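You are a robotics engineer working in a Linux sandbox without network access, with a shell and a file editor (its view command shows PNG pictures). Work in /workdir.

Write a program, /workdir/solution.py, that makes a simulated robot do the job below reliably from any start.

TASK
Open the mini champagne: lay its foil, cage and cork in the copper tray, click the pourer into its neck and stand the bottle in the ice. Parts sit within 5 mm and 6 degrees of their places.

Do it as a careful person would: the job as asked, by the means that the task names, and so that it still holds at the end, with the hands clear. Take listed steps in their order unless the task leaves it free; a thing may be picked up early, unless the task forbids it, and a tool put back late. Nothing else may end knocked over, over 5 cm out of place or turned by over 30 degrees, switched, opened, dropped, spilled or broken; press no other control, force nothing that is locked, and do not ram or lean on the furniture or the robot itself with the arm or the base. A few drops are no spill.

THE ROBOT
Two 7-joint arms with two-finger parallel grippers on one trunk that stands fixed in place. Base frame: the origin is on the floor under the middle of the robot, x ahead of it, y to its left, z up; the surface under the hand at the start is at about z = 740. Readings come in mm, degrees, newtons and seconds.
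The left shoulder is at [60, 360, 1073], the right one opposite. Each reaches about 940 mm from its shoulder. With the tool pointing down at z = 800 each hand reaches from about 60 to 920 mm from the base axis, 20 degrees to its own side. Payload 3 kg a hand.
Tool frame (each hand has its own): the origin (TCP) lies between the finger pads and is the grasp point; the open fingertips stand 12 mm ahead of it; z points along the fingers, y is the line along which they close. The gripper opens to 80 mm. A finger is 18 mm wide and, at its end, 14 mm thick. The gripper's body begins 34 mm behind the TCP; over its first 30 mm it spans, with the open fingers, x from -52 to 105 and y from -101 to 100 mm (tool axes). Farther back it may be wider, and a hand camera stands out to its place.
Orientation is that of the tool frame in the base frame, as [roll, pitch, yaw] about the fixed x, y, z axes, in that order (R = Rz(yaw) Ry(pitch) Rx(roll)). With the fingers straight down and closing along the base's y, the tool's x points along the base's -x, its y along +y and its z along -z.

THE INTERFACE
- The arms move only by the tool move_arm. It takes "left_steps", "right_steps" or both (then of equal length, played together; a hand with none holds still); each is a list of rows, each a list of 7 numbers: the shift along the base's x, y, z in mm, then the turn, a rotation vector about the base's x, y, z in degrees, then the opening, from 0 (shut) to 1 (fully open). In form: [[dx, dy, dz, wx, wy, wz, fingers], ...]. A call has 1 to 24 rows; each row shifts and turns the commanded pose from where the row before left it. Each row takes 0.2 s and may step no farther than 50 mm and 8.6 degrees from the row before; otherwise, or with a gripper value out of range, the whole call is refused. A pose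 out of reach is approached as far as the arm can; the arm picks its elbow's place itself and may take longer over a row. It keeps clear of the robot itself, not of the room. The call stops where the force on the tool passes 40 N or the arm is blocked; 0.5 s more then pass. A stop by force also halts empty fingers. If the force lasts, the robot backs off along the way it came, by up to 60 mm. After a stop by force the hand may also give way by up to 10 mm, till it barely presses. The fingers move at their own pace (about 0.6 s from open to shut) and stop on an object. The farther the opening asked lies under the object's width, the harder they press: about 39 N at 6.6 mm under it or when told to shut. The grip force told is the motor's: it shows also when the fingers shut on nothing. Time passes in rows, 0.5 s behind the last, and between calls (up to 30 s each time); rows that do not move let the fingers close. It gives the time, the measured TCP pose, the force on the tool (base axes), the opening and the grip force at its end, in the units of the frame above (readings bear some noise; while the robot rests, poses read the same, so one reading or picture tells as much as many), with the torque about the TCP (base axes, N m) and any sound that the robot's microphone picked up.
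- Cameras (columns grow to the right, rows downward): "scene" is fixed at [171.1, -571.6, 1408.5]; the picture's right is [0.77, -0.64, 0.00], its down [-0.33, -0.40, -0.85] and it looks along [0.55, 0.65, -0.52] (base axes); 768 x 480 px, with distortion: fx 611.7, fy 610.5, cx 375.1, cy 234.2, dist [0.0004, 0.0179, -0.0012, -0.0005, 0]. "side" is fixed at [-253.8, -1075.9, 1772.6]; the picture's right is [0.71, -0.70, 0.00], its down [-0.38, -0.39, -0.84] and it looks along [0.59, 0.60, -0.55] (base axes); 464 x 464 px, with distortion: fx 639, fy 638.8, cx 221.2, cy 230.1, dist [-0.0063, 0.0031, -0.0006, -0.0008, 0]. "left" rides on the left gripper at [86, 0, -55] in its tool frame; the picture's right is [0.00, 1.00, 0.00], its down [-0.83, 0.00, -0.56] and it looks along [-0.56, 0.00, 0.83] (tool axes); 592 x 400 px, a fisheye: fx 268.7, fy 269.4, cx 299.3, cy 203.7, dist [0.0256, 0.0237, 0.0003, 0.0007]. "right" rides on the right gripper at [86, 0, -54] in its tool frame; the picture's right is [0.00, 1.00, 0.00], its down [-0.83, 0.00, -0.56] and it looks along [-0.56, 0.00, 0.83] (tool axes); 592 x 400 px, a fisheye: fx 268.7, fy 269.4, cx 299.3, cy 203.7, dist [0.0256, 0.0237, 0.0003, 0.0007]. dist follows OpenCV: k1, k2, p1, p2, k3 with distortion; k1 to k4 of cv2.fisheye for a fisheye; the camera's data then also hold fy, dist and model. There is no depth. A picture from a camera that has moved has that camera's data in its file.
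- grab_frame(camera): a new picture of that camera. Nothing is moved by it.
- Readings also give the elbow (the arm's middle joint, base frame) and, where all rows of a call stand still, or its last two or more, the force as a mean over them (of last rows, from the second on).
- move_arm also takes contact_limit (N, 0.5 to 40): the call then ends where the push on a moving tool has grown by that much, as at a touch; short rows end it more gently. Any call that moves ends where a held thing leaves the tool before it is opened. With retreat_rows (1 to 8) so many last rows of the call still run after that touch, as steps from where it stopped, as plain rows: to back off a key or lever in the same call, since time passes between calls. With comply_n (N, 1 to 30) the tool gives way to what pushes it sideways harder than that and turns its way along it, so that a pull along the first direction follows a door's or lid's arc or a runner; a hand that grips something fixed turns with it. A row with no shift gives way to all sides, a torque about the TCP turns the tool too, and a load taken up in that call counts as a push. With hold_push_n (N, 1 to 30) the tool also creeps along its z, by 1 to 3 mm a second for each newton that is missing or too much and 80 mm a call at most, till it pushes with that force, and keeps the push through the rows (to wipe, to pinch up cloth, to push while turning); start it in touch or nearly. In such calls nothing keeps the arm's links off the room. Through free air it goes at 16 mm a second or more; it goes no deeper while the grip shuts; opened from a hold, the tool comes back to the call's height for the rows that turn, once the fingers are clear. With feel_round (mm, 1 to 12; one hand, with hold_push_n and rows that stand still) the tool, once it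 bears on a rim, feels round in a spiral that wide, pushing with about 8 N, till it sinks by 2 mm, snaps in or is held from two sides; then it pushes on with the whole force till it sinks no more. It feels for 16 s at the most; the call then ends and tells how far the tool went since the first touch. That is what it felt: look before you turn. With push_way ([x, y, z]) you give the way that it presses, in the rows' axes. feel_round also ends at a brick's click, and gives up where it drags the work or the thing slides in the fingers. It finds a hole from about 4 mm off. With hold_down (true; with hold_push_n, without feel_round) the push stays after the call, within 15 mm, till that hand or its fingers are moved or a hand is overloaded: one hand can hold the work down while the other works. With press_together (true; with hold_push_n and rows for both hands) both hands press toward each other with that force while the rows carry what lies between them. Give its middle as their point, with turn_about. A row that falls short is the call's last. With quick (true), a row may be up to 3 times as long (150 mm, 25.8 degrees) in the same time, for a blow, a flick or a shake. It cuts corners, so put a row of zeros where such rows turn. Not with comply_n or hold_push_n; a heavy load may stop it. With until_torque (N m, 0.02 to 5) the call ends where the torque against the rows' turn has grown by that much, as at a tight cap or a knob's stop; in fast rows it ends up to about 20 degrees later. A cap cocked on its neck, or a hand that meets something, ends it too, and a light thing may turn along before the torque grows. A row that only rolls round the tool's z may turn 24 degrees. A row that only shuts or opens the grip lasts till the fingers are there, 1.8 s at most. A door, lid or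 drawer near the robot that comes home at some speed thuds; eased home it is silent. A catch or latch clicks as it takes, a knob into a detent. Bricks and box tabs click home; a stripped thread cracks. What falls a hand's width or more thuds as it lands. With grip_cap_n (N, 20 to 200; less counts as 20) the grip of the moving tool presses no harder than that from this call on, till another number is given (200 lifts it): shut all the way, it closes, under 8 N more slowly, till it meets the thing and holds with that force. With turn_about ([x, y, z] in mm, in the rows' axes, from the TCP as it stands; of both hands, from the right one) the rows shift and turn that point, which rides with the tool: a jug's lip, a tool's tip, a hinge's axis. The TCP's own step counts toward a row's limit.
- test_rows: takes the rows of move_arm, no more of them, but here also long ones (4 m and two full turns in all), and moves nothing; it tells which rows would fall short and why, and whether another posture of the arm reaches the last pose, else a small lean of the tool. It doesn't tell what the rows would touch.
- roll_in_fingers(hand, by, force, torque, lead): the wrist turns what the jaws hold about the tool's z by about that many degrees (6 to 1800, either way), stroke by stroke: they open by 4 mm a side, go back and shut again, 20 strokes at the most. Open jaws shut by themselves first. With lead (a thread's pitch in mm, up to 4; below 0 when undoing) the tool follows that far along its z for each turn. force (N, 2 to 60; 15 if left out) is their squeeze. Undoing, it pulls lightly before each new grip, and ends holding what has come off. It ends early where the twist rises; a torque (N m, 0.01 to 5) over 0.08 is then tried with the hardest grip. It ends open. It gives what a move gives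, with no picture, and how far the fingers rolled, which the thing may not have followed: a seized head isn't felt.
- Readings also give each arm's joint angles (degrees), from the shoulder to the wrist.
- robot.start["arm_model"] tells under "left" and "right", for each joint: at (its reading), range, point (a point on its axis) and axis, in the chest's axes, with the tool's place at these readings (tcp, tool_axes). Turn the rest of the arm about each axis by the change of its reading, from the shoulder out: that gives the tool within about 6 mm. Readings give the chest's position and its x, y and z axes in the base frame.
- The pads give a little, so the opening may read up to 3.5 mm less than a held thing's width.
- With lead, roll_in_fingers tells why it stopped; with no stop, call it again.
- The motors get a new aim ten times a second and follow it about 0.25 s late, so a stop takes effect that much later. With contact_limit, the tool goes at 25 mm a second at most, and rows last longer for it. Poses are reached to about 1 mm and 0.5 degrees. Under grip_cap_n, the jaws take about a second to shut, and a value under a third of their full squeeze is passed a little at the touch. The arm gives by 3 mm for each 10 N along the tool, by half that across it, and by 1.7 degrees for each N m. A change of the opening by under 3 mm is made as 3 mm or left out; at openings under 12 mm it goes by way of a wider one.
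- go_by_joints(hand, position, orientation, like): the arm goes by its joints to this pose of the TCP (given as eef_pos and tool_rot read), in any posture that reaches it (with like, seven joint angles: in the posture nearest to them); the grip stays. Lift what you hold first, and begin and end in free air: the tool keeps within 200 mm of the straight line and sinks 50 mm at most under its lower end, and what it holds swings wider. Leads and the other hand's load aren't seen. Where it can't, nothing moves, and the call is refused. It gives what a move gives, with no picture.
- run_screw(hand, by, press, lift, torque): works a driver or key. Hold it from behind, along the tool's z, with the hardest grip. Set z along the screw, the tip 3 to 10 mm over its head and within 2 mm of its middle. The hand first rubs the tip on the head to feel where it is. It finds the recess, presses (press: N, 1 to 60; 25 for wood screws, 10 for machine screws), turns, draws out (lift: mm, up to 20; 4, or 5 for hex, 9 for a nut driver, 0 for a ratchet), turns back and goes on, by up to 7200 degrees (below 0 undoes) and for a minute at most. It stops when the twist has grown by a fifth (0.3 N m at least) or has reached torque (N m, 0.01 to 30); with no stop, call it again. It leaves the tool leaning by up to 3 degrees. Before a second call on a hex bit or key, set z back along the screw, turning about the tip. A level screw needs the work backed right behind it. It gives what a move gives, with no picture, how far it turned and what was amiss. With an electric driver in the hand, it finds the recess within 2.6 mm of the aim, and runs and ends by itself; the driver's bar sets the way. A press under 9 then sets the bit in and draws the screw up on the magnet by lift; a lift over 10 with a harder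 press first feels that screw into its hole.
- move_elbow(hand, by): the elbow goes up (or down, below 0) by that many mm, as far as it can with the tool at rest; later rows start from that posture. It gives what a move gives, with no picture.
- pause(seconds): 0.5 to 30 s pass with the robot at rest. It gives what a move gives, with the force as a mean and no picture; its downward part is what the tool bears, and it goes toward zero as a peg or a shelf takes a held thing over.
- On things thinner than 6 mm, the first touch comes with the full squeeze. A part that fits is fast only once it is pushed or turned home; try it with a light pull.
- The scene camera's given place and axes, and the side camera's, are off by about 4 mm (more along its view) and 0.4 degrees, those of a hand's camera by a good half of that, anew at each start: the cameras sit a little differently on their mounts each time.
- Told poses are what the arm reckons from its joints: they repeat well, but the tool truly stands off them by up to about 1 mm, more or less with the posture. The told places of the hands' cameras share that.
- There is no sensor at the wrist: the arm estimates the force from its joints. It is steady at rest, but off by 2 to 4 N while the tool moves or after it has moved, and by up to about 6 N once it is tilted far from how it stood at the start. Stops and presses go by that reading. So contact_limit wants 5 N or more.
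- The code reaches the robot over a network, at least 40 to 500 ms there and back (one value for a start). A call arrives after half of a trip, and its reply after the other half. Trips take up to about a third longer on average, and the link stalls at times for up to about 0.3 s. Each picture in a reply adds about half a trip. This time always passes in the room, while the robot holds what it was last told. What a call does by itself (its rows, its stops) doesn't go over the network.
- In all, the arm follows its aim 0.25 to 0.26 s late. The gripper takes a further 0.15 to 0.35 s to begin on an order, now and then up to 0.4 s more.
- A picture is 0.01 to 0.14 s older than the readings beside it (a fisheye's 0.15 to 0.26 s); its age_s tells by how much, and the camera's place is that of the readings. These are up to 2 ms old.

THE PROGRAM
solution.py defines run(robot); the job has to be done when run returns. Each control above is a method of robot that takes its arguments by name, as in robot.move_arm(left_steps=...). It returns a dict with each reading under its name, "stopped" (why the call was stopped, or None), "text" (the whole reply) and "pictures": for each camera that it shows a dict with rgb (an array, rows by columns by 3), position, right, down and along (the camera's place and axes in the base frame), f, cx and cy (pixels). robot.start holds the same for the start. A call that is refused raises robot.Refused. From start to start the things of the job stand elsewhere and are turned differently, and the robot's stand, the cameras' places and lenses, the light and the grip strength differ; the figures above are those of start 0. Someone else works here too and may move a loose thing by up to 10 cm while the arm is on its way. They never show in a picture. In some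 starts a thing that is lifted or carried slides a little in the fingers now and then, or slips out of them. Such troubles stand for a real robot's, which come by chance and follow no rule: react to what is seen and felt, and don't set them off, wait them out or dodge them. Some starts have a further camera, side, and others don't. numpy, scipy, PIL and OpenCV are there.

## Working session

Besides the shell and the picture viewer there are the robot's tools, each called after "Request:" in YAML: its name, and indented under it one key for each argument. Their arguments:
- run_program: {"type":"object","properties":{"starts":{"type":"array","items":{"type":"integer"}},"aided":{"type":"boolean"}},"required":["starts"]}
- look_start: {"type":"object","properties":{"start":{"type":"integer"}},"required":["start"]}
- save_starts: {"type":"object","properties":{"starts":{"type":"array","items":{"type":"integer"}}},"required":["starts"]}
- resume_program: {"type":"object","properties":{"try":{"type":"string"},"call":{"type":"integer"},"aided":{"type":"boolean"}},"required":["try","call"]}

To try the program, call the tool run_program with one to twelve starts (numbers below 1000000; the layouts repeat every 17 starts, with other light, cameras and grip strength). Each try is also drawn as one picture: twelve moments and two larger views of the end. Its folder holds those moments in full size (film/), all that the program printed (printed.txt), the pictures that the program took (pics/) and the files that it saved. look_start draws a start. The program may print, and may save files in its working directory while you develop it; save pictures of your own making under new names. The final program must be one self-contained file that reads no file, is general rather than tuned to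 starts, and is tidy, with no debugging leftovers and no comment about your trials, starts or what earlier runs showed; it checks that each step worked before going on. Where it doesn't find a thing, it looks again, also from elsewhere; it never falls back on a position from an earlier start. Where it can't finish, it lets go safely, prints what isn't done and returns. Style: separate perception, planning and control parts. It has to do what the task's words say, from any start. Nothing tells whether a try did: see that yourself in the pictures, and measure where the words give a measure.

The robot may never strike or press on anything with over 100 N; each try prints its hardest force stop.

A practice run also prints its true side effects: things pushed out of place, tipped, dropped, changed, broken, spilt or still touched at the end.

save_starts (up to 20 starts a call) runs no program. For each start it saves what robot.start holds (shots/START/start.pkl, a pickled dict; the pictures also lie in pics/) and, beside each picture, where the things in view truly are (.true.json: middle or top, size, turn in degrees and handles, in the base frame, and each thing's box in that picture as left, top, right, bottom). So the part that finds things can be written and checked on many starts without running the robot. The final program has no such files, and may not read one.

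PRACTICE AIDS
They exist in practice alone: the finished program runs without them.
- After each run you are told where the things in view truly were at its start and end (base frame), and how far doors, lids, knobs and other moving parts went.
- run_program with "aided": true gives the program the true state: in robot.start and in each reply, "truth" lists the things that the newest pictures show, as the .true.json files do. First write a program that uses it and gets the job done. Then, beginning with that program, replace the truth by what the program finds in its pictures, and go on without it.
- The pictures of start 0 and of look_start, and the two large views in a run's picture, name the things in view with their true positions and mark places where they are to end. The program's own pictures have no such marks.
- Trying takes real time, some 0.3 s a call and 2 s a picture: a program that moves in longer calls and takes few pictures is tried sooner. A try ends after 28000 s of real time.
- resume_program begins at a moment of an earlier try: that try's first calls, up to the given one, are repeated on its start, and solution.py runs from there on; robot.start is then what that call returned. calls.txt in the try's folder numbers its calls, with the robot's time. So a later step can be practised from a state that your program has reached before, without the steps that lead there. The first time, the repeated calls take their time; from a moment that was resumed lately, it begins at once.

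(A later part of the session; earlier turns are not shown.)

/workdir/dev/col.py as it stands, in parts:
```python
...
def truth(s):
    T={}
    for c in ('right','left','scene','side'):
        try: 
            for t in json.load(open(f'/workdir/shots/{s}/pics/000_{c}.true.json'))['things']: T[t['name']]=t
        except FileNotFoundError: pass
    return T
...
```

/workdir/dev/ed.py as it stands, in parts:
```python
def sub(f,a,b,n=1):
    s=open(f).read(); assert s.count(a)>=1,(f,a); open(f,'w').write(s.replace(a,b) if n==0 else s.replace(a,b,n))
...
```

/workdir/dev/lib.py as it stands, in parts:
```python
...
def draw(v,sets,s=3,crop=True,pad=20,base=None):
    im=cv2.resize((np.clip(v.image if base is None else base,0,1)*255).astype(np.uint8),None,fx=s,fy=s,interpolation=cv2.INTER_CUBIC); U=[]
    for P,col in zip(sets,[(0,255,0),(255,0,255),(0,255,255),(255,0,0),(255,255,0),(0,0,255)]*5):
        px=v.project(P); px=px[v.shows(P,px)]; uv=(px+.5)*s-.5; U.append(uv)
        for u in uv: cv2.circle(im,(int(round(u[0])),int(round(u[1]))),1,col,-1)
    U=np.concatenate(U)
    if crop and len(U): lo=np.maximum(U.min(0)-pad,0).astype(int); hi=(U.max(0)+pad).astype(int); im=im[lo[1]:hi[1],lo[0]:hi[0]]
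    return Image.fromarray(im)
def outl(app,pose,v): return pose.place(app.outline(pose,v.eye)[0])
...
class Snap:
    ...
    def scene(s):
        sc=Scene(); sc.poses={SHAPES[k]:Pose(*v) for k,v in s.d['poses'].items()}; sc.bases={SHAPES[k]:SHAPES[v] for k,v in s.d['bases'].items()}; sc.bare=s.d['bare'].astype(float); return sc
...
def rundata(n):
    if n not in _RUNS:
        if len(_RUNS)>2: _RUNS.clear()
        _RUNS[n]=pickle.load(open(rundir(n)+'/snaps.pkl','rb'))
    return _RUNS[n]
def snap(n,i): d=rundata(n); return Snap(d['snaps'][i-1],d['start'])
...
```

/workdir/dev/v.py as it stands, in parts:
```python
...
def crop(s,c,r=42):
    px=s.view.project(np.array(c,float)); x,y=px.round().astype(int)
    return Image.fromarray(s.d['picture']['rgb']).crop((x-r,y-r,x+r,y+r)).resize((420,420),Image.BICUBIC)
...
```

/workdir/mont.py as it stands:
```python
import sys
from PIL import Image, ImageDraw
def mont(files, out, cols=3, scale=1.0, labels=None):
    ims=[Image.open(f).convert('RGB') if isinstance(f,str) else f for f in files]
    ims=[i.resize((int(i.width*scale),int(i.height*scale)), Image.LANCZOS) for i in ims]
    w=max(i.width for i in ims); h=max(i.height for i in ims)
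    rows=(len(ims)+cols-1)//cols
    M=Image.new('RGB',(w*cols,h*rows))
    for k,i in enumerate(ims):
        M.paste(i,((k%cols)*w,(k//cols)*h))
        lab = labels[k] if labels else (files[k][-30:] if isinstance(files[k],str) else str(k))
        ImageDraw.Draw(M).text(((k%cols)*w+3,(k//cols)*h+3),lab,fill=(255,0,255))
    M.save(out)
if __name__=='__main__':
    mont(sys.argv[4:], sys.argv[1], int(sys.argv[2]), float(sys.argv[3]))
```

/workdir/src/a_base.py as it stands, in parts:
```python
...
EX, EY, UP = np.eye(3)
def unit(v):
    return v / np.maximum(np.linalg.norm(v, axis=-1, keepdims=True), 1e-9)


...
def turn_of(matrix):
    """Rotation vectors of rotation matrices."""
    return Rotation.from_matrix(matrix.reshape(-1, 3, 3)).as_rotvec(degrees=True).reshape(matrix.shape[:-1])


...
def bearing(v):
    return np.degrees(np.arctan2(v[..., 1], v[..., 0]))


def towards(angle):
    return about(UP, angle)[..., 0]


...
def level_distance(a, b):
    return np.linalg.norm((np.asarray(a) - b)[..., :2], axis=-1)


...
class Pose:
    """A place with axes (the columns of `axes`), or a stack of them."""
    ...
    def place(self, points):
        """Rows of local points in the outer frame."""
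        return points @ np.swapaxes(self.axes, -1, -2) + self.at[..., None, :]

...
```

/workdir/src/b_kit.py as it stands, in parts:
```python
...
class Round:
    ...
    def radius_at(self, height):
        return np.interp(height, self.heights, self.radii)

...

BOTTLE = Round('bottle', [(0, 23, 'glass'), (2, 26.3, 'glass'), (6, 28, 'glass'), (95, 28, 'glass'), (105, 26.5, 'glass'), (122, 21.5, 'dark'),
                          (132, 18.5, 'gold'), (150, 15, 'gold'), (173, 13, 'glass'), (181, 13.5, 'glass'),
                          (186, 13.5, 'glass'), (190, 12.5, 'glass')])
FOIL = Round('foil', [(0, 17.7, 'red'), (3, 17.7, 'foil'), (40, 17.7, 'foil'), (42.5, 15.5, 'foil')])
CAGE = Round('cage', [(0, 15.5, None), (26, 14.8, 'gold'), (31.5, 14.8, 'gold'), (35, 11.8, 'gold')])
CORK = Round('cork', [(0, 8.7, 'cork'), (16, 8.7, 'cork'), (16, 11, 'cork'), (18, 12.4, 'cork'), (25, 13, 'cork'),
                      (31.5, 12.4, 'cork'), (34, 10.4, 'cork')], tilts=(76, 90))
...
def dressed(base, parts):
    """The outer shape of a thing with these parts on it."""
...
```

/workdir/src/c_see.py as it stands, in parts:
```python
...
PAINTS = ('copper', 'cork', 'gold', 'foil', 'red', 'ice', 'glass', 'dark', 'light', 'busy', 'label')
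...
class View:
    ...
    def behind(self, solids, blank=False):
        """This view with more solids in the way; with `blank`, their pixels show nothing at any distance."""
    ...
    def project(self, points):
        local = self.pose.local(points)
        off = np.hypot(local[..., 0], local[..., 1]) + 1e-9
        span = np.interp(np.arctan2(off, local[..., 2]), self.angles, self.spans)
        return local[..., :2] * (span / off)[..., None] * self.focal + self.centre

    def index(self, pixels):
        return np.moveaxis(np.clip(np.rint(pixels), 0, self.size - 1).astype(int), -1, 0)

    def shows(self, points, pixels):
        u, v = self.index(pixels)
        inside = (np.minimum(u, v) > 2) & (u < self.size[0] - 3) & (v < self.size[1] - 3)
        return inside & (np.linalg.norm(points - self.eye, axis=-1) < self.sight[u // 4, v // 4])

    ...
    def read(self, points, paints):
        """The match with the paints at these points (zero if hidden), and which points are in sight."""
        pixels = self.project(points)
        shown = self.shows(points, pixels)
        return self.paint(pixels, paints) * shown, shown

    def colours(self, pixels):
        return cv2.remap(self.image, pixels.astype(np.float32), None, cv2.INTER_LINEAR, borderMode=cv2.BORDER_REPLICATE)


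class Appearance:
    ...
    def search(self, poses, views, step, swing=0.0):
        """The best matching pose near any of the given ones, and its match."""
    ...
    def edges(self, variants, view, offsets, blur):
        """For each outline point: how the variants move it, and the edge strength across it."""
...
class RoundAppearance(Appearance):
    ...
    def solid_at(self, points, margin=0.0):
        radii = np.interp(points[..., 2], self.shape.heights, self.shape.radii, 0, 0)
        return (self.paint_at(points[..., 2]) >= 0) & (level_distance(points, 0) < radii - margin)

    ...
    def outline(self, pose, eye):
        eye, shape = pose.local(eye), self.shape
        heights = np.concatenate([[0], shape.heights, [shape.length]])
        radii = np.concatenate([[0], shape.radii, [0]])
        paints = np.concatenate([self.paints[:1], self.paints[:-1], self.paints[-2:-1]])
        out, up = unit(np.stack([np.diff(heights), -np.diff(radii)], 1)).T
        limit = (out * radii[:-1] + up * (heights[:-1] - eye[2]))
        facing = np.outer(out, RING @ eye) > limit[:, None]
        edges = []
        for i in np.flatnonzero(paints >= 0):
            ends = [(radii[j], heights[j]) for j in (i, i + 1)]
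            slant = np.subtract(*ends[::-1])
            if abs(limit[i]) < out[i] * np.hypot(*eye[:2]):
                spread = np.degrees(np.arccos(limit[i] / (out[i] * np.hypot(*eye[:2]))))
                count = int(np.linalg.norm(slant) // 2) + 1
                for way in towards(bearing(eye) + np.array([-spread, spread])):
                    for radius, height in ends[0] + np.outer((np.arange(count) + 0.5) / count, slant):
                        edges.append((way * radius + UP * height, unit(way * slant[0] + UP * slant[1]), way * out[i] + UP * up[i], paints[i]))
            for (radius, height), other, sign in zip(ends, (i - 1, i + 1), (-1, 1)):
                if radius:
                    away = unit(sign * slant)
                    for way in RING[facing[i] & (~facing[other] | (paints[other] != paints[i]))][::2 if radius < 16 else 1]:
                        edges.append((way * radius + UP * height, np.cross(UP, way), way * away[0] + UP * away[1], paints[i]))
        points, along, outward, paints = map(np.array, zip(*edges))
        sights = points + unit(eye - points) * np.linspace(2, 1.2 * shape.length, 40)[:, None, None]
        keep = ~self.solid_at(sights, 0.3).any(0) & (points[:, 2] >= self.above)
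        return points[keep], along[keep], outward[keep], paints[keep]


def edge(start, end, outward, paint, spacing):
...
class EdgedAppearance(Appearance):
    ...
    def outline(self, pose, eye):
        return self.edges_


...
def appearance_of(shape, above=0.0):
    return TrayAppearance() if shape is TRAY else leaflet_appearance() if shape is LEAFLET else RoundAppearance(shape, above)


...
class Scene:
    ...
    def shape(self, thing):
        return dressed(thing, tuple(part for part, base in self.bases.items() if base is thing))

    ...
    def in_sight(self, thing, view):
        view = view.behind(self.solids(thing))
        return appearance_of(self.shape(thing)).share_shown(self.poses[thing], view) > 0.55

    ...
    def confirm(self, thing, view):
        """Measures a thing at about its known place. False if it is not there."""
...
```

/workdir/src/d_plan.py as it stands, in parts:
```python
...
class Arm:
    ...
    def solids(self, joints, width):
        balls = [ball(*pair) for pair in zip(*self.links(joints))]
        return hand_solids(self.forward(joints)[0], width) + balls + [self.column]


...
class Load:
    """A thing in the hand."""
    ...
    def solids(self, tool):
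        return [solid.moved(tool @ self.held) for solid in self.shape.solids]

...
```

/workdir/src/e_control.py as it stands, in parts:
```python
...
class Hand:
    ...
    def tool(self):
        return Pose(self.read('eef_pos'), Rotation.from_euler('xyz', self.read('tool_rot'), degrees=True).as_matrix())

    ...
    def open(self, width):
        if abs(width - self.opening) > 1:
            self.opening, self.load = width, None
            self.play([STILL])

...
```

View /tmp/v.png

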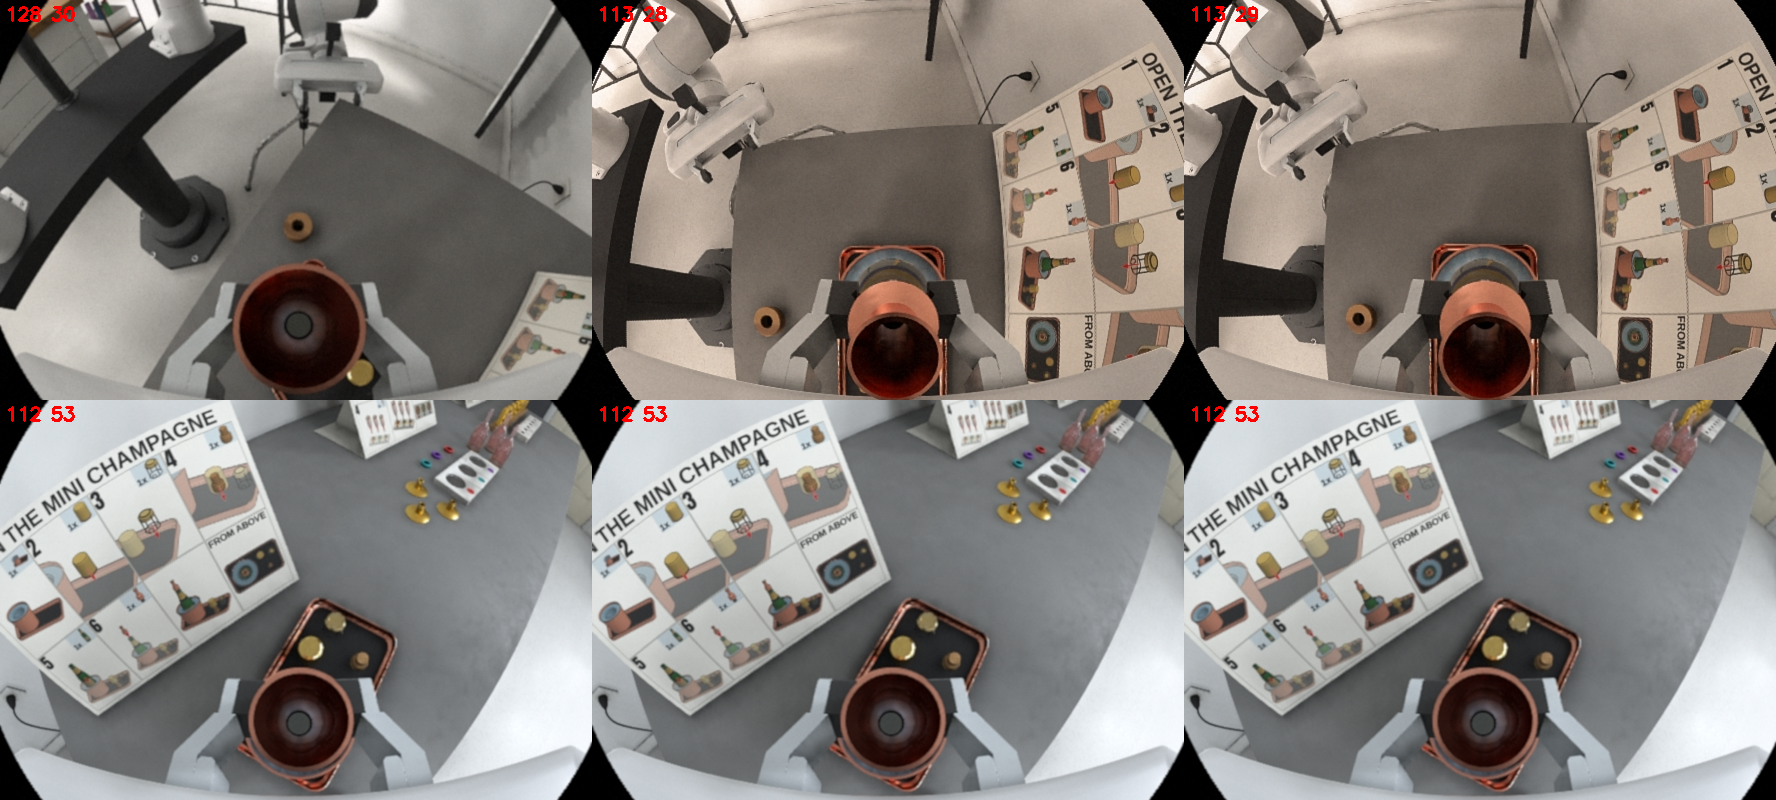

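```bash
cd /workdir; grep -A12 "carry \[771.2" runs/040_start113/log.txt | sed 's/ q\[[^]]*\]//' | cut -c1-140;  grep -B6 -A8 "SLID" runs/040_start121/log.txt | sed 's/ q\[[^]]*\]//' | cut -c1-140; grep -h "lower" runs/040*/log.txt runs/038*/log.txt | awk '{printf "%s ", $2}'; grep -h "MOVED" runs/040*/log.txt runs/038*/log.txt | python -c "
import sys,re
for l in sys.stdin:
    v=[float(x) for x in re.search(r'by \[([^\]]*)\]',l).group(1).split()]
    if abs(v[0])+abs(v[1])>15 and abs(v[2])<2: print(l.strip()[:110])"; cat dev/q1all.sh; sed -n 1,80p dev/q1.py
```

```text
    carry [771.2 -16.  932. ] h-96 t-53 l0 (0.2s)
    !! bottle SLID in right by [-1.8  0.7 -3.4] now [772. -15. 862.] yaw -95.0 tilt 0
    !! pourer SLID in right by [1.8 0.2 1.3] now [771. -15. 973.] yaw -126.0 tilt 0
  #175 386s r 17 {'contact_limit': 7.0} [771.2 -15.5 953.7] h-95 t-52 l0 F[-1.4 -0.1 -0.9] w26.4  
  #176 390s r 20 {'contact_limit': 5} [771.3 -15.1 943.2] h-96 t-52 l0 F[-1.6  0.6 -0.8] w26.4  stopped in row 14 (right hand): the force on
  #177 391s r 11 {'contact_limit': 5} [771.1 -15.5 943.2] h-96 t-52 l0 F[-1.1  1.5 -0.8] w26.4  stopped in row 4 (right hand): the force on 
    lower 11.2 (0.0s)
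  #178 393s r 1  [771.2 -15.4 943.3] h-96 t-52 l0 F[-1.2  1.4  2.3] w53.6  
  #179 395s r 6  [765.1 -70.4 985.6] h-96 t-53 l-0 F[-0.6  0.7  2.1] w53.6  
  #181 picture 30 right
    confirm bottle True [772.4 -15.1 756.1] y-95.8 z[0. 0. 1.] ERR [ 0.8 -1.   0.1] yaw -0.8 tilt 0.2/0 (0.1s)
    misplacement bottle 2.3 (0.0s)
    journey [25] (0.1s)
  #163 361s r 4  [578.5 131.3 925.6] h-35 t-54 l-0 F[ 0.9 -2.  -5.7] w27.6  
    delivery 18 (0.1s)
  #164 366s r 18  [ 730.9  -41.3 1037.5] h-131 t-53 l-0 F[ 0.3  0.2 -3. ] w27.6  
  #166 picture 27 right
    confirm tray True [765.9 -83.2 740. ] y-51.0 z[0. 0. 1.] ERR [ -0.1  -0.2 -48. ] yaw -0.0 tilt 0.0/0 (0.0s)
    carry [731.3 -40.4 932. ] h-131 t-53 l0 (0.2s)
    !! pourer SLID in right by [-0.9  0.2 -2. ] now [730. -42. 986.] yaw -172.0 tilt 0
  #167 372s r 17 {'contact_limit': 7.0} [731.1 -40.4 955. ] h-131 t-53 l-0 F[-0.5  0.3 -1.1] w27.3  
  #168 377s r 21 {'contact_limit': 5} [730.6 -40.7 931.8] h-131 t-53 l0 F[1.7 1.  2.6] w27.3  
    lower -0.2 (0.0s)
  #169 379s r 1  [730.6 -40.7 931.7] h-131 t-53 l0 F[1.  1.3 1.2] w54.2  
  #170 381s r 6  [694.8 -82.4 972.1] h-131 t-53 l0 F[1.2 0.4 1.1] w54.2  
  #172 picture 28 right
    confirm bottle True [731.2 -42.9 756.2] y-51.2 z[0. 0. 1.] ERR [ 0.4 -0.8  0.2] yaw 0.8 tilt 0.1/0 (0.1s)
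    misplacement bottle 2.5 (0.0s)
2.0 0.5 -0.8 -0.1 0.2 -0.5 0.2 1.0 7.7 7.1 0.0 -2.0 -0.1 -0.4 -0.1 -0.1 -0.5 0.8 0.5 1.9 0.3 6.2 -1.2 -1.1 1.5 -1.0 -0.0 0.2 -1.4 11.2 6.4 -0.7 2.0 -0.7 0.3 -0.3 -0.9 0.4 9.2 3.4 2.1 3.0 -0.6 1.9 -2.2 -0.1 -0.6 0.1 0.7 0.1 0.9 -0.8 -0.6 -2.0 -0.9 0.8 0.2 0.6 1.0 4.5 -0.0 0.2 -0.7 0.0 18.9 -0.3 -0.5 1.0 1.5 -0.4 -1.5 -1.6 0.3 0.2 -0.4 -0.3 0.2 -0.5 2.1 0.5 -0.3 -1.7 -0.1 0.3 -0.4 -0.2 0.1 21.0 20.9 20.9 20.9 21.1 21.1 21.0 20.6 20.6 20.8 12.2 1.1 -0.3 0.0 -1.8 -0.0 0.9 2.3 -0.8 0.4 -1.3 0.3 0.3 0.1 -0.9 !! tray MOVED by [-37. -10.   0.] now [ 740. -218.  788.] yaw -4.0 tilt 0
!! tray MOVED by [-41. -15.   0.] now [ 757. -144.  788.] yaw -30.0 tilt 0
!! tray MOVED by [-24. -37.   0.] now [ 797. -189.  788.] yaw 89.0 tilt 0
!! tray MOVED by [-34. -14.   0.] now [738. -83. 788.] yaw 71.0 tilt 0
!! tray MOVED by [-42. -15.   0.] now [ 777. -126.  788.] yaw -56.0 tilt 0
!! tray MOVED by [-35. -10.   0.] now [ 838. -180.  788.] yaw 75.0 tilt 0
(python q1.py $1 > /tmp/a.txt 2>&1 &  python q1.py $2 > /tmp/b.txt 2>&1; wait); cat /tmp/a.txt /tmp/b.txt | sed "s/at \[/[/g; s/ rows.* top/ top/; s/pick //; s/'//g; s/\. / /g; s/\.\]/]/g; s/head /h/g; s/tilt /t/g; s/ANCHOR/*/; s/  */ /g" | grep -v "bottle err" | cut -c1-170
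# offline: survey from the start pictures, then plan the whole job kinematically
from lib import *
import dbg
if os.environ.get('V'): dbg.on()
def desc(t):
    z=t.z; y=t.axes[:,1]; h=bearing(y)-90; return f"at {t.at.round(0)} head {wrap(h):.0f} tilt {np.degrees(np.arctan2(z@towards(h),-z[2])):.0f}"
def survey(s):
    st=start(s); sc=Scene(); V=[]
    for h in ('left','right'):
        tool=tool_of(st,h); V.append(View(st['pictures'][h],calibrate_camera(st['pictures'][h],tool),hand_solids(tool,80)))
    for th in (TRAY,LEAFLET,STAND,BOTTLE):
        if not sc.find(th,V): print('   not found',th.name)
    T=truth_of(s)['mini champagne bottle']
    if BOTTLE not in sc.poses: sc.poses[BOTTLE]=Pose(np.array(T['centre'])*[1,1,0]+740*UP,about(UP,T['yaw']))
    for v in V: sc.map_table(v)
    if s%17==5: sc.bare[(AREA[:,0]>240)&(AREA[:,0]<450)&(AREA[:,1]>-290)&(AREA[:,1]<130)]=1
    print('  bottle err',(sc.poses[BOTTLE].at-T['centre'])[:2],wrap(sc.poses[BOTTLE].yaw-T['yaw']).round(1))
    return st,sc
def sim(s):
    t0=time.time(); st,sc=survey(s); print('START',s,f'{time.time()-t0:.1f}s')
    arms={h:Arm(st,h) for h in ('left','right')}; q={h:np.array(st[h+'_joint angles'],float) for h in arms}; w={'left':80,'right':80}
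    def planner(h,*wo):
        o='left' if h=='right' else 'right'
        return Planner(arms[h],sc.solids(*wo)+arms[o].solids(q[o],w[o]),sc.poses)
    def execute(h,thing,T):
        dbg.dump()
        if T is None: raise NoWay('no transfer')
        A=arms[h]; g=T.load.grip
        legs=planner(h).journey(q[h],T.posture,g.opening); q[h]=T.posture
        q[h]=A.track(q[h],sweep(A.forward(q[h])[0],T.pick)+sweep(T.pick,T.pick.shifted(g.lift*UP)))[0][-1]
        sc.take(thing); P=planner(h); local,path=P.delivery(q[h],T.pick.shifted(g.lift*UP),T.load,T.goal)
        end=P.frames.get(T.goal.anchor,Pose())@local; place=end@T.load.held.inverse()
        q[h]=A.track(q[h],path+sweep(place.shifted(UP*T.goal.rise),place)+sweep(place,backed(place,g.standoff))*(h=='right'))[0][-1]
        print(f"  {h[0]} {thing.name:7s} cost {T.cost:.1f} legs {[len(l) if isinstance(l,list) else 'J' for l in legs]} pick {desc(T.pick)} -> {desc(place)} rows {len(path)} top {max([0]+[p.at[2] for p in path]):.0f} {'ANCHOR' if T.goal.anchor else ''} lean {angle_between(end.z,UP):.0f} {time.time()-t0:.1f}s q {q[h].round().astype(int)}")
        if abs(end.z[2])>.7: end=T.load.shape.resting(T.load.shape.middle(end),turn(np.degrees(np.cross(end.z,UP*np.sign(end.z[2]))))@end.axes,740) if not T.goal.anchor else end
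        elif thing is CORK: end=CORK.resting(CORK.middle(end),about(UP,bearing(end.z))@about(EY,76),740)
        dbg.LOG.clear(); sc.put(thing,end); return T.goal.anchor
    def tow(place):
        T=planner('right',TRAY).tow(sc.pose(TRAY),place); A=arms['right']
        if T is None: raise NoWay('no tow')
        legs=planner('right').journey(q['right'],T.posture,52); end=backed(place@T.load.held.inverse(),110)
        q['right']=A.track(T.posture,sweep(A.forward(T.posture)[0],end))[0][-1]
        print(f"  tow {(place.at-sc.pose(TRAY).at)[:2].round()} cost {T.cost:.1f} legs {[len(l) if isinstance(l,list) else 'J' for l in legs]} {desc(T.pick)}"); sc.note(TRAY,place,[])
    q['right']=arms['right'].solve(PARKED[None])[0][0]
    home=sc.pose(TRAY); t0=time.time(); near=tray_in_reach(sc,arms['right']); print(f'  tray plan {time.time()-t0:.0f}s',near is not None and wrap(near.yaw-home.yaw).round())
    if near is not None: tow(near); q['right']=arms['right'].solve(PARKED[None])[0][0]
    t0=time.time(); T=planner('left',BOTTLE).transfer(sc.shape(BOTTLE),sc.pose(BOTTLE),BODY_GRIP,work_goal(sc,arms['right'].shoulder))
    execute('left',BOTTLE,T); w['left']=56
    for th in (FOIL,CAGE,CORK,POURER,BOTTLE):
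        if th is BOTTLE:
            A=arms['left']; a=A.forward(q['left'])[0]; b=backed(a,75); q['left']=A.track(q['left'],sweep(a,b))[0][-1]; w['left']=80
        for hop in range(4):
            t0=time.time(); P=planner('right',th)
            T=plan_transfer(P,sc.shape(th),sc.pose(th),GRIPS[th],NECK_GOAL if th is POURER else tray_goal(th,th in (CAGE,BOTTLE) and hop<3),staging_spots(sc,th,sc.pose(th).at,arms['right'].shoulder,P.solids))
            if T is None: dbg.dump(); print('  NO WAY',th.name); sc.take(th); break
            if execute('right',th,T): break
        if th is POURER: sc.take(POURER); sc.bases[POURER]=BOTTLE
if __name__=='__main__':
    for s in map(int,sys.argv[1:]):
        try: sim(s)
        except NoWay as e: dbg.dump(); print('  NOWAY',e)
```

```bash
cd /workdir/dev; cat > /tmp/g.py <<'E'
exec(open('lib.py').read())
ims=[]
for d in sorted(glob.glob('../runs/040*')+glob.glob('../runs/038*')):
    run=(int(d[8:11]),int(d.split('start')[1]))
    try: S=rundata(run)['snaps']
    except Exception: continue
    k=[k+1 for k,x in enumerate(S) if x['side']=='left' and k>3][0]
    s=snap(run,k); sc=s.scene(); t=s.truth['bottle']; true=Pose([*t['centre'][:2],740]); app=appearance_of(sc.shape(BOTTLE))
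    sc.confirm(BOTTLE,s.view); p=sc.poses[BOTTLE]; e=(p.at-true.at)
    print(run,k,'err tool',(e@s.tool.axes).round(1),'mount',Pose(*s.d['mount']).at.round(1),turn_of(Pose(*s.d['mount']).axes).round(2))
    if run[1] in (112,116,120): ims.append(draw(s.view,[outl(app,true,s.view),outl(app,p,s.view)],s=2,crop=False).crop((330,0,860,800)))
Image.fromarray(np.hstack(ims)).save('/tmp/v.png')
E
python /tmp/g.py
```

```text
(38, 1) 6 err tool [ 1.7 -1.3  4.4] mount [ 0.7 -1.  -2.8] [-0.01  0.02  0.  ]
(38, 13) 10 err tool [0.7 0.5 3.6] mount [ 1.3  0.3 -0.7] [-0.02 -0.06 -0.2 ]
(38, 16) 14 err tool [0.9 1.7 5.9] mount [-0.3 -0.2 -1.3] [-0.01 -0.04 -0.06]
(38, 4) 10 err tool [-0.1 -0.   3.9] mount [-3.2  1.2  7.2] [-0.03  0.1   0.26]
(38, 5) 6 err tool [ 0.9 -4.1  5.9] mount [2.5 1.5 1.6] [0.01 0.04 0.11]
(38, 7) 14 err tool [0.2 1.3 3.7] mount [ 1.5 -0.7 -2.5] [-0.    0.   -0.01]
(40, 110) 6 err tool [ 1.9 -2.2  5.8] mount [ 0.1  0.8 -0.7] [ 0.   -0.02 -0.1 ]
(40, 112) 6 err tool [-0.1  0.7  5.3] mount [-0.   0.5 -3.9] [0.   0.03 0.05]
(40, 113) 6 err tool [-0.7 -1.   8.1] mount [ 1.1  1.1 -0.6] [-0.01 -0.02 -0.05]
(40, 114) 14 err tool [ 0.  -2.4  6.5] mount [-0.   0.  -4.9] [-0.03  0.04  0.08]
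(40, 116) 6 err tool [2.3 1.6 5. ] mount [ 0.   0.4 -2.1] [-0.02  0.05  0.06]
(40, 117) 6 err tool [0.9 0.8 4.6] mount [2.3 2.5 5.3] [-0.02  0.    0.01]
(40, 119) 6 err tool [ 0.7 -1.1  8. ] mount [-3.   0.2  3.5] [ 0.   -0.04 -0.07]
(40, 120) 6 err tool [ 0.8 -0.4  4.8] mount [ 3.2 -2.9 -1.7] [-0.03  0.03  0.04]
(40, 121) 6 err tool [0.5 0.5 2.7] mount [ 0.3 -0.2  0.7] [-0.01  0.01 -0.02]
(40, 122) 6 err tool [ 0.8 -2.2  5.7] mount [0.8 0.6 0.9] [-0.04 -0.    0.03]
(40, 128) 8 err tool [2.2 0.7 5.1] mount [ 0.8  0.9 -0.5] [-0.01  0.07  0.21]
```

View /tmp/v.png

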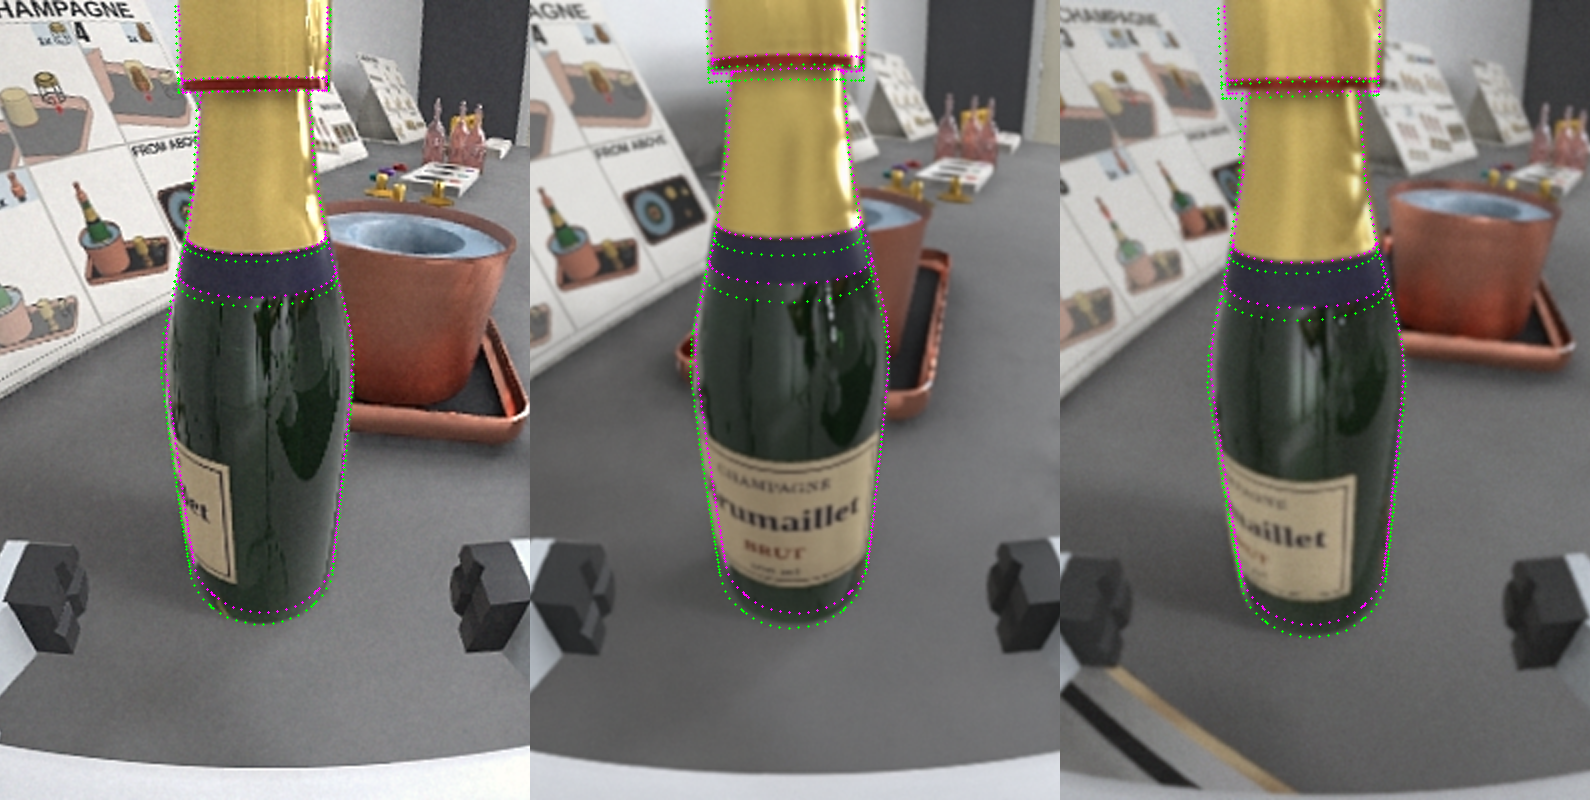

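```bash
cd /workdir/dev; cat > prof2.py <<'E'
exec(open('lib.py').read())
G=[];F=[];LAB=[]
H=np.arange(0,215,.5); R=np.arange(8,34,.2)
for d in sorted(glob.glob('../runs/040*')+glob.glob('../runs/038*')):
    run=(int(d[8:11]),int(d.split('start')[1]))
    try: S=rundata(run)['snaps']
    except Exception: continue
    k=[k+1 for k,x in enumerate(S) if x['side']=='left' and k>3][0]
    s=snap(run,k); t=s.truth['bottle']; c=np.array([*t['centre'][:2],740.]); v=s.view; e=v.eye-c; dist=np.hypot(*e[:2]); b=bearing(e)
    shape=dressed(BOTTLE,(FOIL,CAGE,CORK)); slope=np.gradient(gaussian_filter1d(BOTTLE.radius_at(H),6),H)
    cols=[]
    for side in (-1,1):
        lim=(R[None]+slope[:,None]*(e[2]-H[:,None]))/dist
        P=c+towards(b+side*np.degrees(np.arccos(lim)))*R[None,:,None]+H[:,None,None]*UP
        col=v.colours(v.project(P)); g=np.linalg.norm(gaussian_filter1d(np.log(col+.05),1.5,axis=1,order=1),axis=2); cols.append(g)
    # the two sides, with the lateral error taken out
    sh=max(range(-16,17),key=lambda k:(np.roll(cols[0],k,1)*np.roll(cols[1],-k,1))[np.r_[20:180,270:330]].sum())
    G.append(np.roll(cols[0],sh,1)+np.roll(cols[1],-sh,1))
    P=c+towards(b+np.array([-15,0,15]))[None]*shape.radius_at(H)[:,None,None]+H[:,None,None]*UP
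    g=np.linalg.norm(gaussian_filter1d(v.colours(v.project(P)).mean(1),1,axis=0,order=1),axis=1)
    pk=lambda a,b:H[(H>a)&(H<b)][g[(H>a)&(H<b)].argmax()]
    F.append([pk(-1,9),pk(10,30),pk(60,90),pk(117,128.5),pk(129,142),pk(164,172.5),pk(172.5,180)]); print(run,F[-1],sh*.2,e.round())
print(np.median(F,0))
G=np.mean(G,0); print([(h,round(R[G[int(h*2)-2:int(h*2)+3].mean(0).argmax()],1),round(float(BOTTLE.radius_at(h)),1)) for h in range(4,200,6)])
E
python prof2.py | sed 's/np.float64//g'
```

```text
(38, 1) [(1.5), (27.0), (79.5), (125.0), (135.0), (172.0), (174.5)] -2.4000000000000004 [-63. 118. 171.]
(38, 13) [(1.5), (25.0), (78.0), (121.5), (134.0), (171.0), (173.5)] -0.4 [-59. 120. 170.]
(38, 16) [(1.5), (12.0), (87.0), (120.5), (134.5), (171.0), (173.5)] -0.2 [-72. 114. 169.]
(38, 4) [(0.5), (24.0), (77.0), (119.5), (133.0), (172.0), (173.0)] -1.6 [-72. 108. 164.]
(38, 5) [(1.5), (11.0), (66.0), (122.0), (134.5), (171.0), (173.5)] -1.8 [-131.   42.  167.]
(38, 7) [(1.5), (10.5), (89.5), (120.0), (133.5), (170.5), (173.0)] -1.2000000000000002 [-63. 118. 171.]
(40, 110) [(1.0), (14.0), (88.5), (117.5), (135.5), (172.0), (174.5)] 1.2000000000000002 [-36. 127. 168.]
(40, 112) [(1.5), (12.5), (82.0), (124.0), (134.0), (170.0), (173.0)] -0.2 [-67. 119. 171.]
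(40, 113) [(1.5), (10.5), (84.0), (120.5), (133.0), (172.0), (173.0)] -1.6 [-62. 118. 169.]
(40, 114) [(1.5), (26.0), (79.0), (118.0), (134.0), (171.0), (173.0)] 0.0 [-54. 123. 171.]
(40, 116) [(0.5), (29.0), (81.0), (120.0), (136.0), (170.0), (175.0)] -0.4 [-59. 119. 169.]
(40, 117) [(1.0), (28.0), (79.5), (124.5), (134.5), (170.5), (173.5)] 0.8 [-72. 106. 164.]
(40, 119) [(0.5), (28.5), (80.5), (125.0), (135.0), (171.0), (173.5)] 0.6000000000000001 [-54. 116. 166.]
(40, 120) [(1.0), (27.0), (79.5), (124.5), (134.5), (171.5), (173.5)] -0.8 [-75. 107. 173.]
(40, 121) [(1.5), (16.0), (89.5), (123.5), (133.5), (171.0), (173.0)] -0.6000000000000001 [-57. 119. 168.]
(40, 122) [(1.0), (26.5), (79.0), (117.5), (134.5), (171.5), (173.5)] 0.0 [-56. 120. 167.]
(40, 128) [(0.5), (29.5), (81.0), (121.0), (136.0), (172.0), (174.5)] 0.0 [-75. 109. 168.]
[  1.5  25.   80.5 121.  134.5 171.  173.5]
[(4, (14.0), 27.1), (10, (25.8), 28.0), (16, (26.6), 28.0), (22, (27.6), 28.0), (28, (10.2), 28.0), (34, (18.2), 28.0), (40, (20.8), 28.0), (46, (23.6), 28.0), (52, (25.6), 28.0), (58, (27.6), 28.0), (64, (22.8), 28.0), (70, (23.8), 28.0), (76, (24.4), 28.0), (82, (25.2), 28.0), (88, (24.4), 28.0), (94, (25.6), 28.0), (100, (24.4), 27.2), (106, (23.8), 26.2), (112, (10.4), 24.4), (118, (23.0), 22.7), (124, (20.2), 20.9), (130, (18.6), 19.1), (136, (18.4), 17.7), (142, (16.0), 16.6), (148, (15.2), 15.4), (154, (13.6), 14.7), (160, (13.2), 14.1), (166, (13.0), 13.6), (172, (15.8), 13.1), (178, (17.0), 13.3), (184, (17.2), 13.5), (190, (17.0), 12.5), (196, (16.8), 12.5)]
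```

```bash
cd /workdir/dev; cat > prof3.py <<'E'
exec(open('lib.py').read())
from collections import defaultdict
res=defaultdict(list); errs=defaultdict(list)
for d in sorted(glob.glob('../runs/040*')+glob.glob('../runs/038*')):
    run=(int(d[8:11]),int(d.split('start')[1]))
    try: S=rundata(run)['snaps']
    except Exception: continue
    for k,x in enumerate(S):
        t=x['truth'].get('bottle')
        if k<3 or not t or 'bottle' not in x['poses'] or t.get('tilt',0)>1 or t['centre'][2]>837: continue
        s=snap(run,k+1); sc=s.scene(); true=Pose([*t['centre'][:2],740]); v=s.view
        if s.load: v=v.behind(Load(s.load,s.held,None).solids(s.tool))
        dist=np.linalg.norm(v.eye-true.at-150*UP)
        if dist>330 or not sc.in_sight(BOTTLE,v): continue
        if t.get('tilt',0)==1 and x['side']=='right' and x['reading']['left_width']<60: continue
        sc.sightings={}
        if not sc.confirm(BOTTLE,v): continue
        p=sc.poses[BOTTLE]; u=unit((true.at-v.eye)*(1,1,0)); e=p.at+p.z*(83 if s.side=='left' else 185)-true.at
        errs[s.side,len([b for b in x['bases'].values() if b=='bottle']),dist>220].append([e@u,e@np.cross(UP,u),p.at[2]-740])
        v=v.behind(sc.solids(BOTTLE)); app=appearance_of(sc.shape(BOTTLE))
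        pts,along,out,paints=app.outline(true,v.eye); pl=true.place(pts); shown=v.shows(pl,v.project(pl))
        offs=np.arange(-9,9.1,.5); variants=true@Pose(np.zeros((7,3)))
        sl,st=app.edges(variants,v,offs,1.0)
        if dist>220: continue
        for P,al,row in zip(pts[shown],along[shown],st):
            if row.max()<.4: continue
            mm=offs[row.argmax()]*np.linalg.norm(true.at+P-v.eye)/270
            res[('side',int(P[2]//8*8)) if abs(al[2])>.5 else ('ring',round(P[2],1),round(np.hypot(*P[:2]),1))].append(mm)
if len(sys.argv)<2:
  for k in sorted(res): 
    if len(res[k])>25: print(k,len(res[k]),np.percentile(res[k],[25,50,75]).round(1),end=' | ')
print()
for k in sorted(errs): print(k,len(errs[k]),'mean',np.mean(errs[k],0).round(1),'sd',np.std(errs[k],0).round(1))
E
python prof3.py | sed 's/np.float64//g; s/np.//g'
```

```text
('ring', (2.0), (26.3)) 348 [-1.1 -0.4  0.7] | ('ring', (6.0), (28.0)) 1044 [-7.1 -5.2 -1.9] | ('ring', (95.0), (28.0)) 688 [-5.1 -3.1 -1.7] | ('ring', (105.0), (26.5)) 371 [-3.2 -2.1 -0.8] | ('ring', (122.0), (21.5)) 4556 [0.  2.5 4.4] | ('ring', (132.0), (18.5)) 5854 [-0.9  0.   1. ] | ('ring', (150.0), (15.0)) 37 [3.3 3.9 4.9] | ('ring', (170.0), (13.3)) 362 [-1.3  0.1  1.3] | ('ring', (170.0), (17.7)) 334 [-2.6 -1.6 -0.7] | ('ring', (173.0), (13.0)) 1416 [-1.  -0.3  0.6] | ('ring', (173.0), (17.7)) 1202 [-0.8 -0.1  0.6] | ('ring', (181.0), (13.5)) 44 [-0.5  0.   0.6] | ('ring', (186.0), (13.5)) 49 [-1.4  0.   0.5] | ('ring', (190.0), (11.0)) 164 [-0.6  0.   0.5] | ('ring', (190.0), (12.5)) 186 [-1.7 -0.8 -0.3] | ('ring', (190.0), (13.5)) 570 [-1.  -0.3  0.5] | ('ring', (192.0), (12.4)) 30 [-0.7  0.3  1. ] | ('ring', (201.0), (14.8)) 73 [-0.5  0.   0.8] | ('ring', (206.5), (14.8)) 84 [-0.6  0.   1. ] | ('ring', (207.0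), (13.5)) 511 [-0.2  0.2  0.7] | ('ring', (208.0), (10.4)) 86 [-1.  -0.5  0. ] | ('ring', (210.0), (17.7)) 197 [-1.2 -0.3  0.2] | ('ring', (229.0), (6.5)) 36 [2.1 2.6 3. ] | ('ring', (240.0), (8.0)) 811 [-0.3  0.2  0.7] | ('side', 0) 336 [-3.5 -1.5 -0.4] | ('side', 8) 547 [-5.2 -3.5 -2.3] | ('side', 16) 547 [-5.  -3.4 -2.2] | ('side', 24) 568 [-4.9 -3.3 -2.1] | ('side', 32) 597 [-4.7 -3.1 -1.7] | ('side', 40) 630 [-4.5 -2.6 -1.5] | ('side', 48) 624 [-4.  -2.6 -1.5] | ('side', 56) 622 [-3.9 -2.5 -1.4] | ('side', 64) 714 [-3.9 -2.4 -1. ] | ('side', 72) 782 [-3.5 -2.3 -1.1] | ('side', 80) 797 [-3.6 -2.2 -1.3] | ('side', 88) 1002 [-3.6 -2.5 -1.3] | ('side', 96) 812 [-3.4 -2.7 -1.7] | ('side', 104) 603 [-3.2 -2.2 -0.8] | ('side', 112) 379 [-2.1 -1.3  0.1] | ('side', 120) 439 [-0.9  0.   1.3] | ('side', 128) 465 [-2.   0.   0.8] | ('side', 136) 738 [-1.4 -0.3  0.6] | ('side', 144) 559 [-1.3 -0.3  0.5] | ('side', 152) 620 [-1.5 -0.3  0.3] | ('side', 160) 514 [-1.7 -0.6  0. ] | ('side', 168) 603 [-1.4 -0.5  0.3] | ('side', 176) 921 [-1.1 -0.3  0.6] | ('side', 184) 555 [-1.4 -0.7  0.3] | ('side', 192) 591 [-1.2 -0.7  0. ] | ('side', 200) 660 [-0.8 -0.2  0.5] | ('side', 208) 110 [-0.7  0.7  3.4] | ('side', 216) 292 [1.8 3.1 3.3] | ('side', 224) 430 [-0.1  1.3  2.4] | ('side', 232) 417 [-0.5  0.   0.8] | 
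('left', 3, False_) 31 mean [5.3 0.  1. ] sd [1.2 1.3 0.8]
('right', 0, False_) 12 mean [-0.1 -0.3 -0.3] sd [0.9 1.1 0.1]
('right', 0, True_) 1 mean [-2.1 -1.5  1.4] sd [0. 0. 0.]
('right', 1, False_) 63 mean [ 0.6 -0.  -0. ] sd [1.1 0.8 0.3]
('right', 1, True_) 30 mean [ 3.8 -0.8 -0.3] sd [2.1 0.6 0.4]
('right', 2, False_) 7 mean [-0.4  0.3  0.1] sd [0.4 0.6 0.2]
('right', 2, True_) 7 mean [ 1.5 -1.4  0.8] sd [0.7 1.1 0.5]
('right', 3, False_) 8 mean [-0.4 -0.4 -0.3] sd [0.8 0.8 0.3]
('right', 3, True_) 1 mean [ 5.4 -2.2 -0.4] sd [0. 0. 0.]
```

```bash
cd /workdir/dev; cat ed.py; cat > /tmp/e.py <<'E'
from ed import *
sub(K,"""(105, 26.5, 'glass'), (122, 21.5, 'dark'),
                          (132, 18.5, 'gold'),""","""(105, 26.5, 'glass'), (124, 21, 'dark'),
                          (133.5, 18.2, 'gold'),""")
sub(S,"""        points, along, outward, paints = map(np.array, zip(*edges))
        sights = points + unit(eye - points) * np.linspace(2, 1.2 * shape.length, 40)[:, None, None]
        keep = ~self.solid_at(sights, 0.3).any(0) & (points[:, 2] >= self.above)
""","""        points, along, outward, paints = map(np.array, zip(*edges))
        sights = points + unit(eye - points) * np.linspace(2, 1.2 * shape.length, 40)[:, None, None]
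        keep = ~self.solid_at(sights, 0.3).any(0) & (points[:, 2] >= self.above)
        # At its rim, glass mirrors what is behind it, and so looks slimmer than it is.
        points[(paints == PAINTS.index('glass')) & (level_distance(points, 0) > 22) & (points[:, 2] > 3), :2] *= 0.91
""")
E
PYTHONPATH=. python /tmp/e.py; python prof3.py | sed 's/np.float64//g; s/np.//g' | sed "s/| ('ring', (1[5-9].*('side', 0)/.../"
```

```text
def sub(f,a,b,n=1):
    s=open(f).read(); assert s.count(a)>=1,(f,a); open(f,'w').write(s.replace(a,b) if n==0 else s.replace(a,b,n))
def cut(f,a,b,new):
    s=open(f).read(); i=s.index(a); j=s.index(b,i) if b else len(s); open(f,'w').write(s[:i]+new+s[j:])
A,K,S,P,C,J=['/workdir/src/'+n+'.py' for n in ('a_base','b_kit','c_see','d_plan','e_control','f_job')]
('ring', (2.0), (26.3)) 348 [-1.1 -0.4  0.7] | ('ring', (6.0), (25.5)) 1090 [-5.2 -2.9  0. ] | ('ring', (95.0), (25.5)) 722 [-3.4 -1.2  0.4] | ('ring', (105.0), (24.1)) 376 [-1.1  0.   1.2] | ('ring', (124.0), (21.0)) 4380 [0.2 2.1 3.7] | ('ring', (133.5), (18.2)) 5808 [-0.7  0.   0.8] ... 340 [-1.7  0.2  1.5] | ('side', 8) 574 [-2.9 -1.2  0. ] | ('side', 16) 582 [-2.8 -1.1  0.5] | ('side', 24) 618 [-2.8 -1.1  0.5] | ('side', 32) 656 [-2.8 -1.   0.5] | ('side', 40) 661 [-2.5 -0.5  1. ] | ('side', 48) 652 [-2.  -0.5  1. ] | ('side', 56) 679 [-1.9 -0.4  1. ] | ('side', 64) 817 [-2.2 -0.5  1. ] | ('side', 72) 845 [-1.7  0.   1.2] | ('side', 80) 868 [-1.8  0.   1.3] | ('side', 88) 1078 [-1.7 -0.3  0.9] | ('side', 96) 809 [-1.3 -0.4  0.4] | ('side', 104) 604 [-1.3  0.   0.8] | ('side', 112) 366 [-0.5  0.7  1.7] | ('side', 120) 348 [-1.   0.   1.3] | ('side', 128) 374 [-1.8  0.   1. ] | ('side', 136) 744 [-1.4 -0.3  0.6] | ('side', 144) 558 [-1.3 -0.3  0.5] | ('side', 152) 620 [-1.5 -0.3  0.3] |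 ('side', 160) 514 [-1.7 -0.6  0. ] | ('side', 168) 603 [-1.4 -0.5  0.3] | ('side', 176) 921 [-1.1 -0.3  0.6] | ('side', 184) 555 [-1.4 -0.7  0.3] | ('side', 192) 591 [-1.2 -0.7  0. ] | ('side', 200) 660 [-0.8 -0.2  0.5] | ('side', 208) 110 [-0.7  0.7  3.4] | ('side', 216) 292 [1.8 3.1 3.3] | ('side', 224) 430 [-0.1  1.3  2.4] | ('side', 232) 417 [-0.5  0.   0.8] | 
('left', 3, False_) 31 mean [ 0.2 -0.   0.8] sd [0.9 1.  0.7]
('right', 0, False_) 12 mean [-0.7 -0.3  0. ] sd [0.8 1.1 0.2]
('right', 0, True_) 1 mean [-3.7 -0.2  0.5] sd [0. 0. 0.]
('right', 1, False_) 63 mean [-0.2 -0.1  0.2] sd [0.9 0.8 0.2]
('right', 1, True_) 30 mean [-1.1 -0.8 -0.4] sd [1.3 0.6 0.3]
('right', 2, False_) 7 mean [-0.9  0.2  0.2] sd [0.6 0.8 0.2]
('right', 2, True_) 7 mean [-2.  -1.4  0.6] sd [0.8 1.  0.6]
('right', 3, False_) 8 mean [-0.9 -0.3 -0.2] sd [1.1 0.8 0.3]
('right', 3, True_) 1 mean [ 0.3 -2.  -0. ] sd [0. 0. 0.]
```

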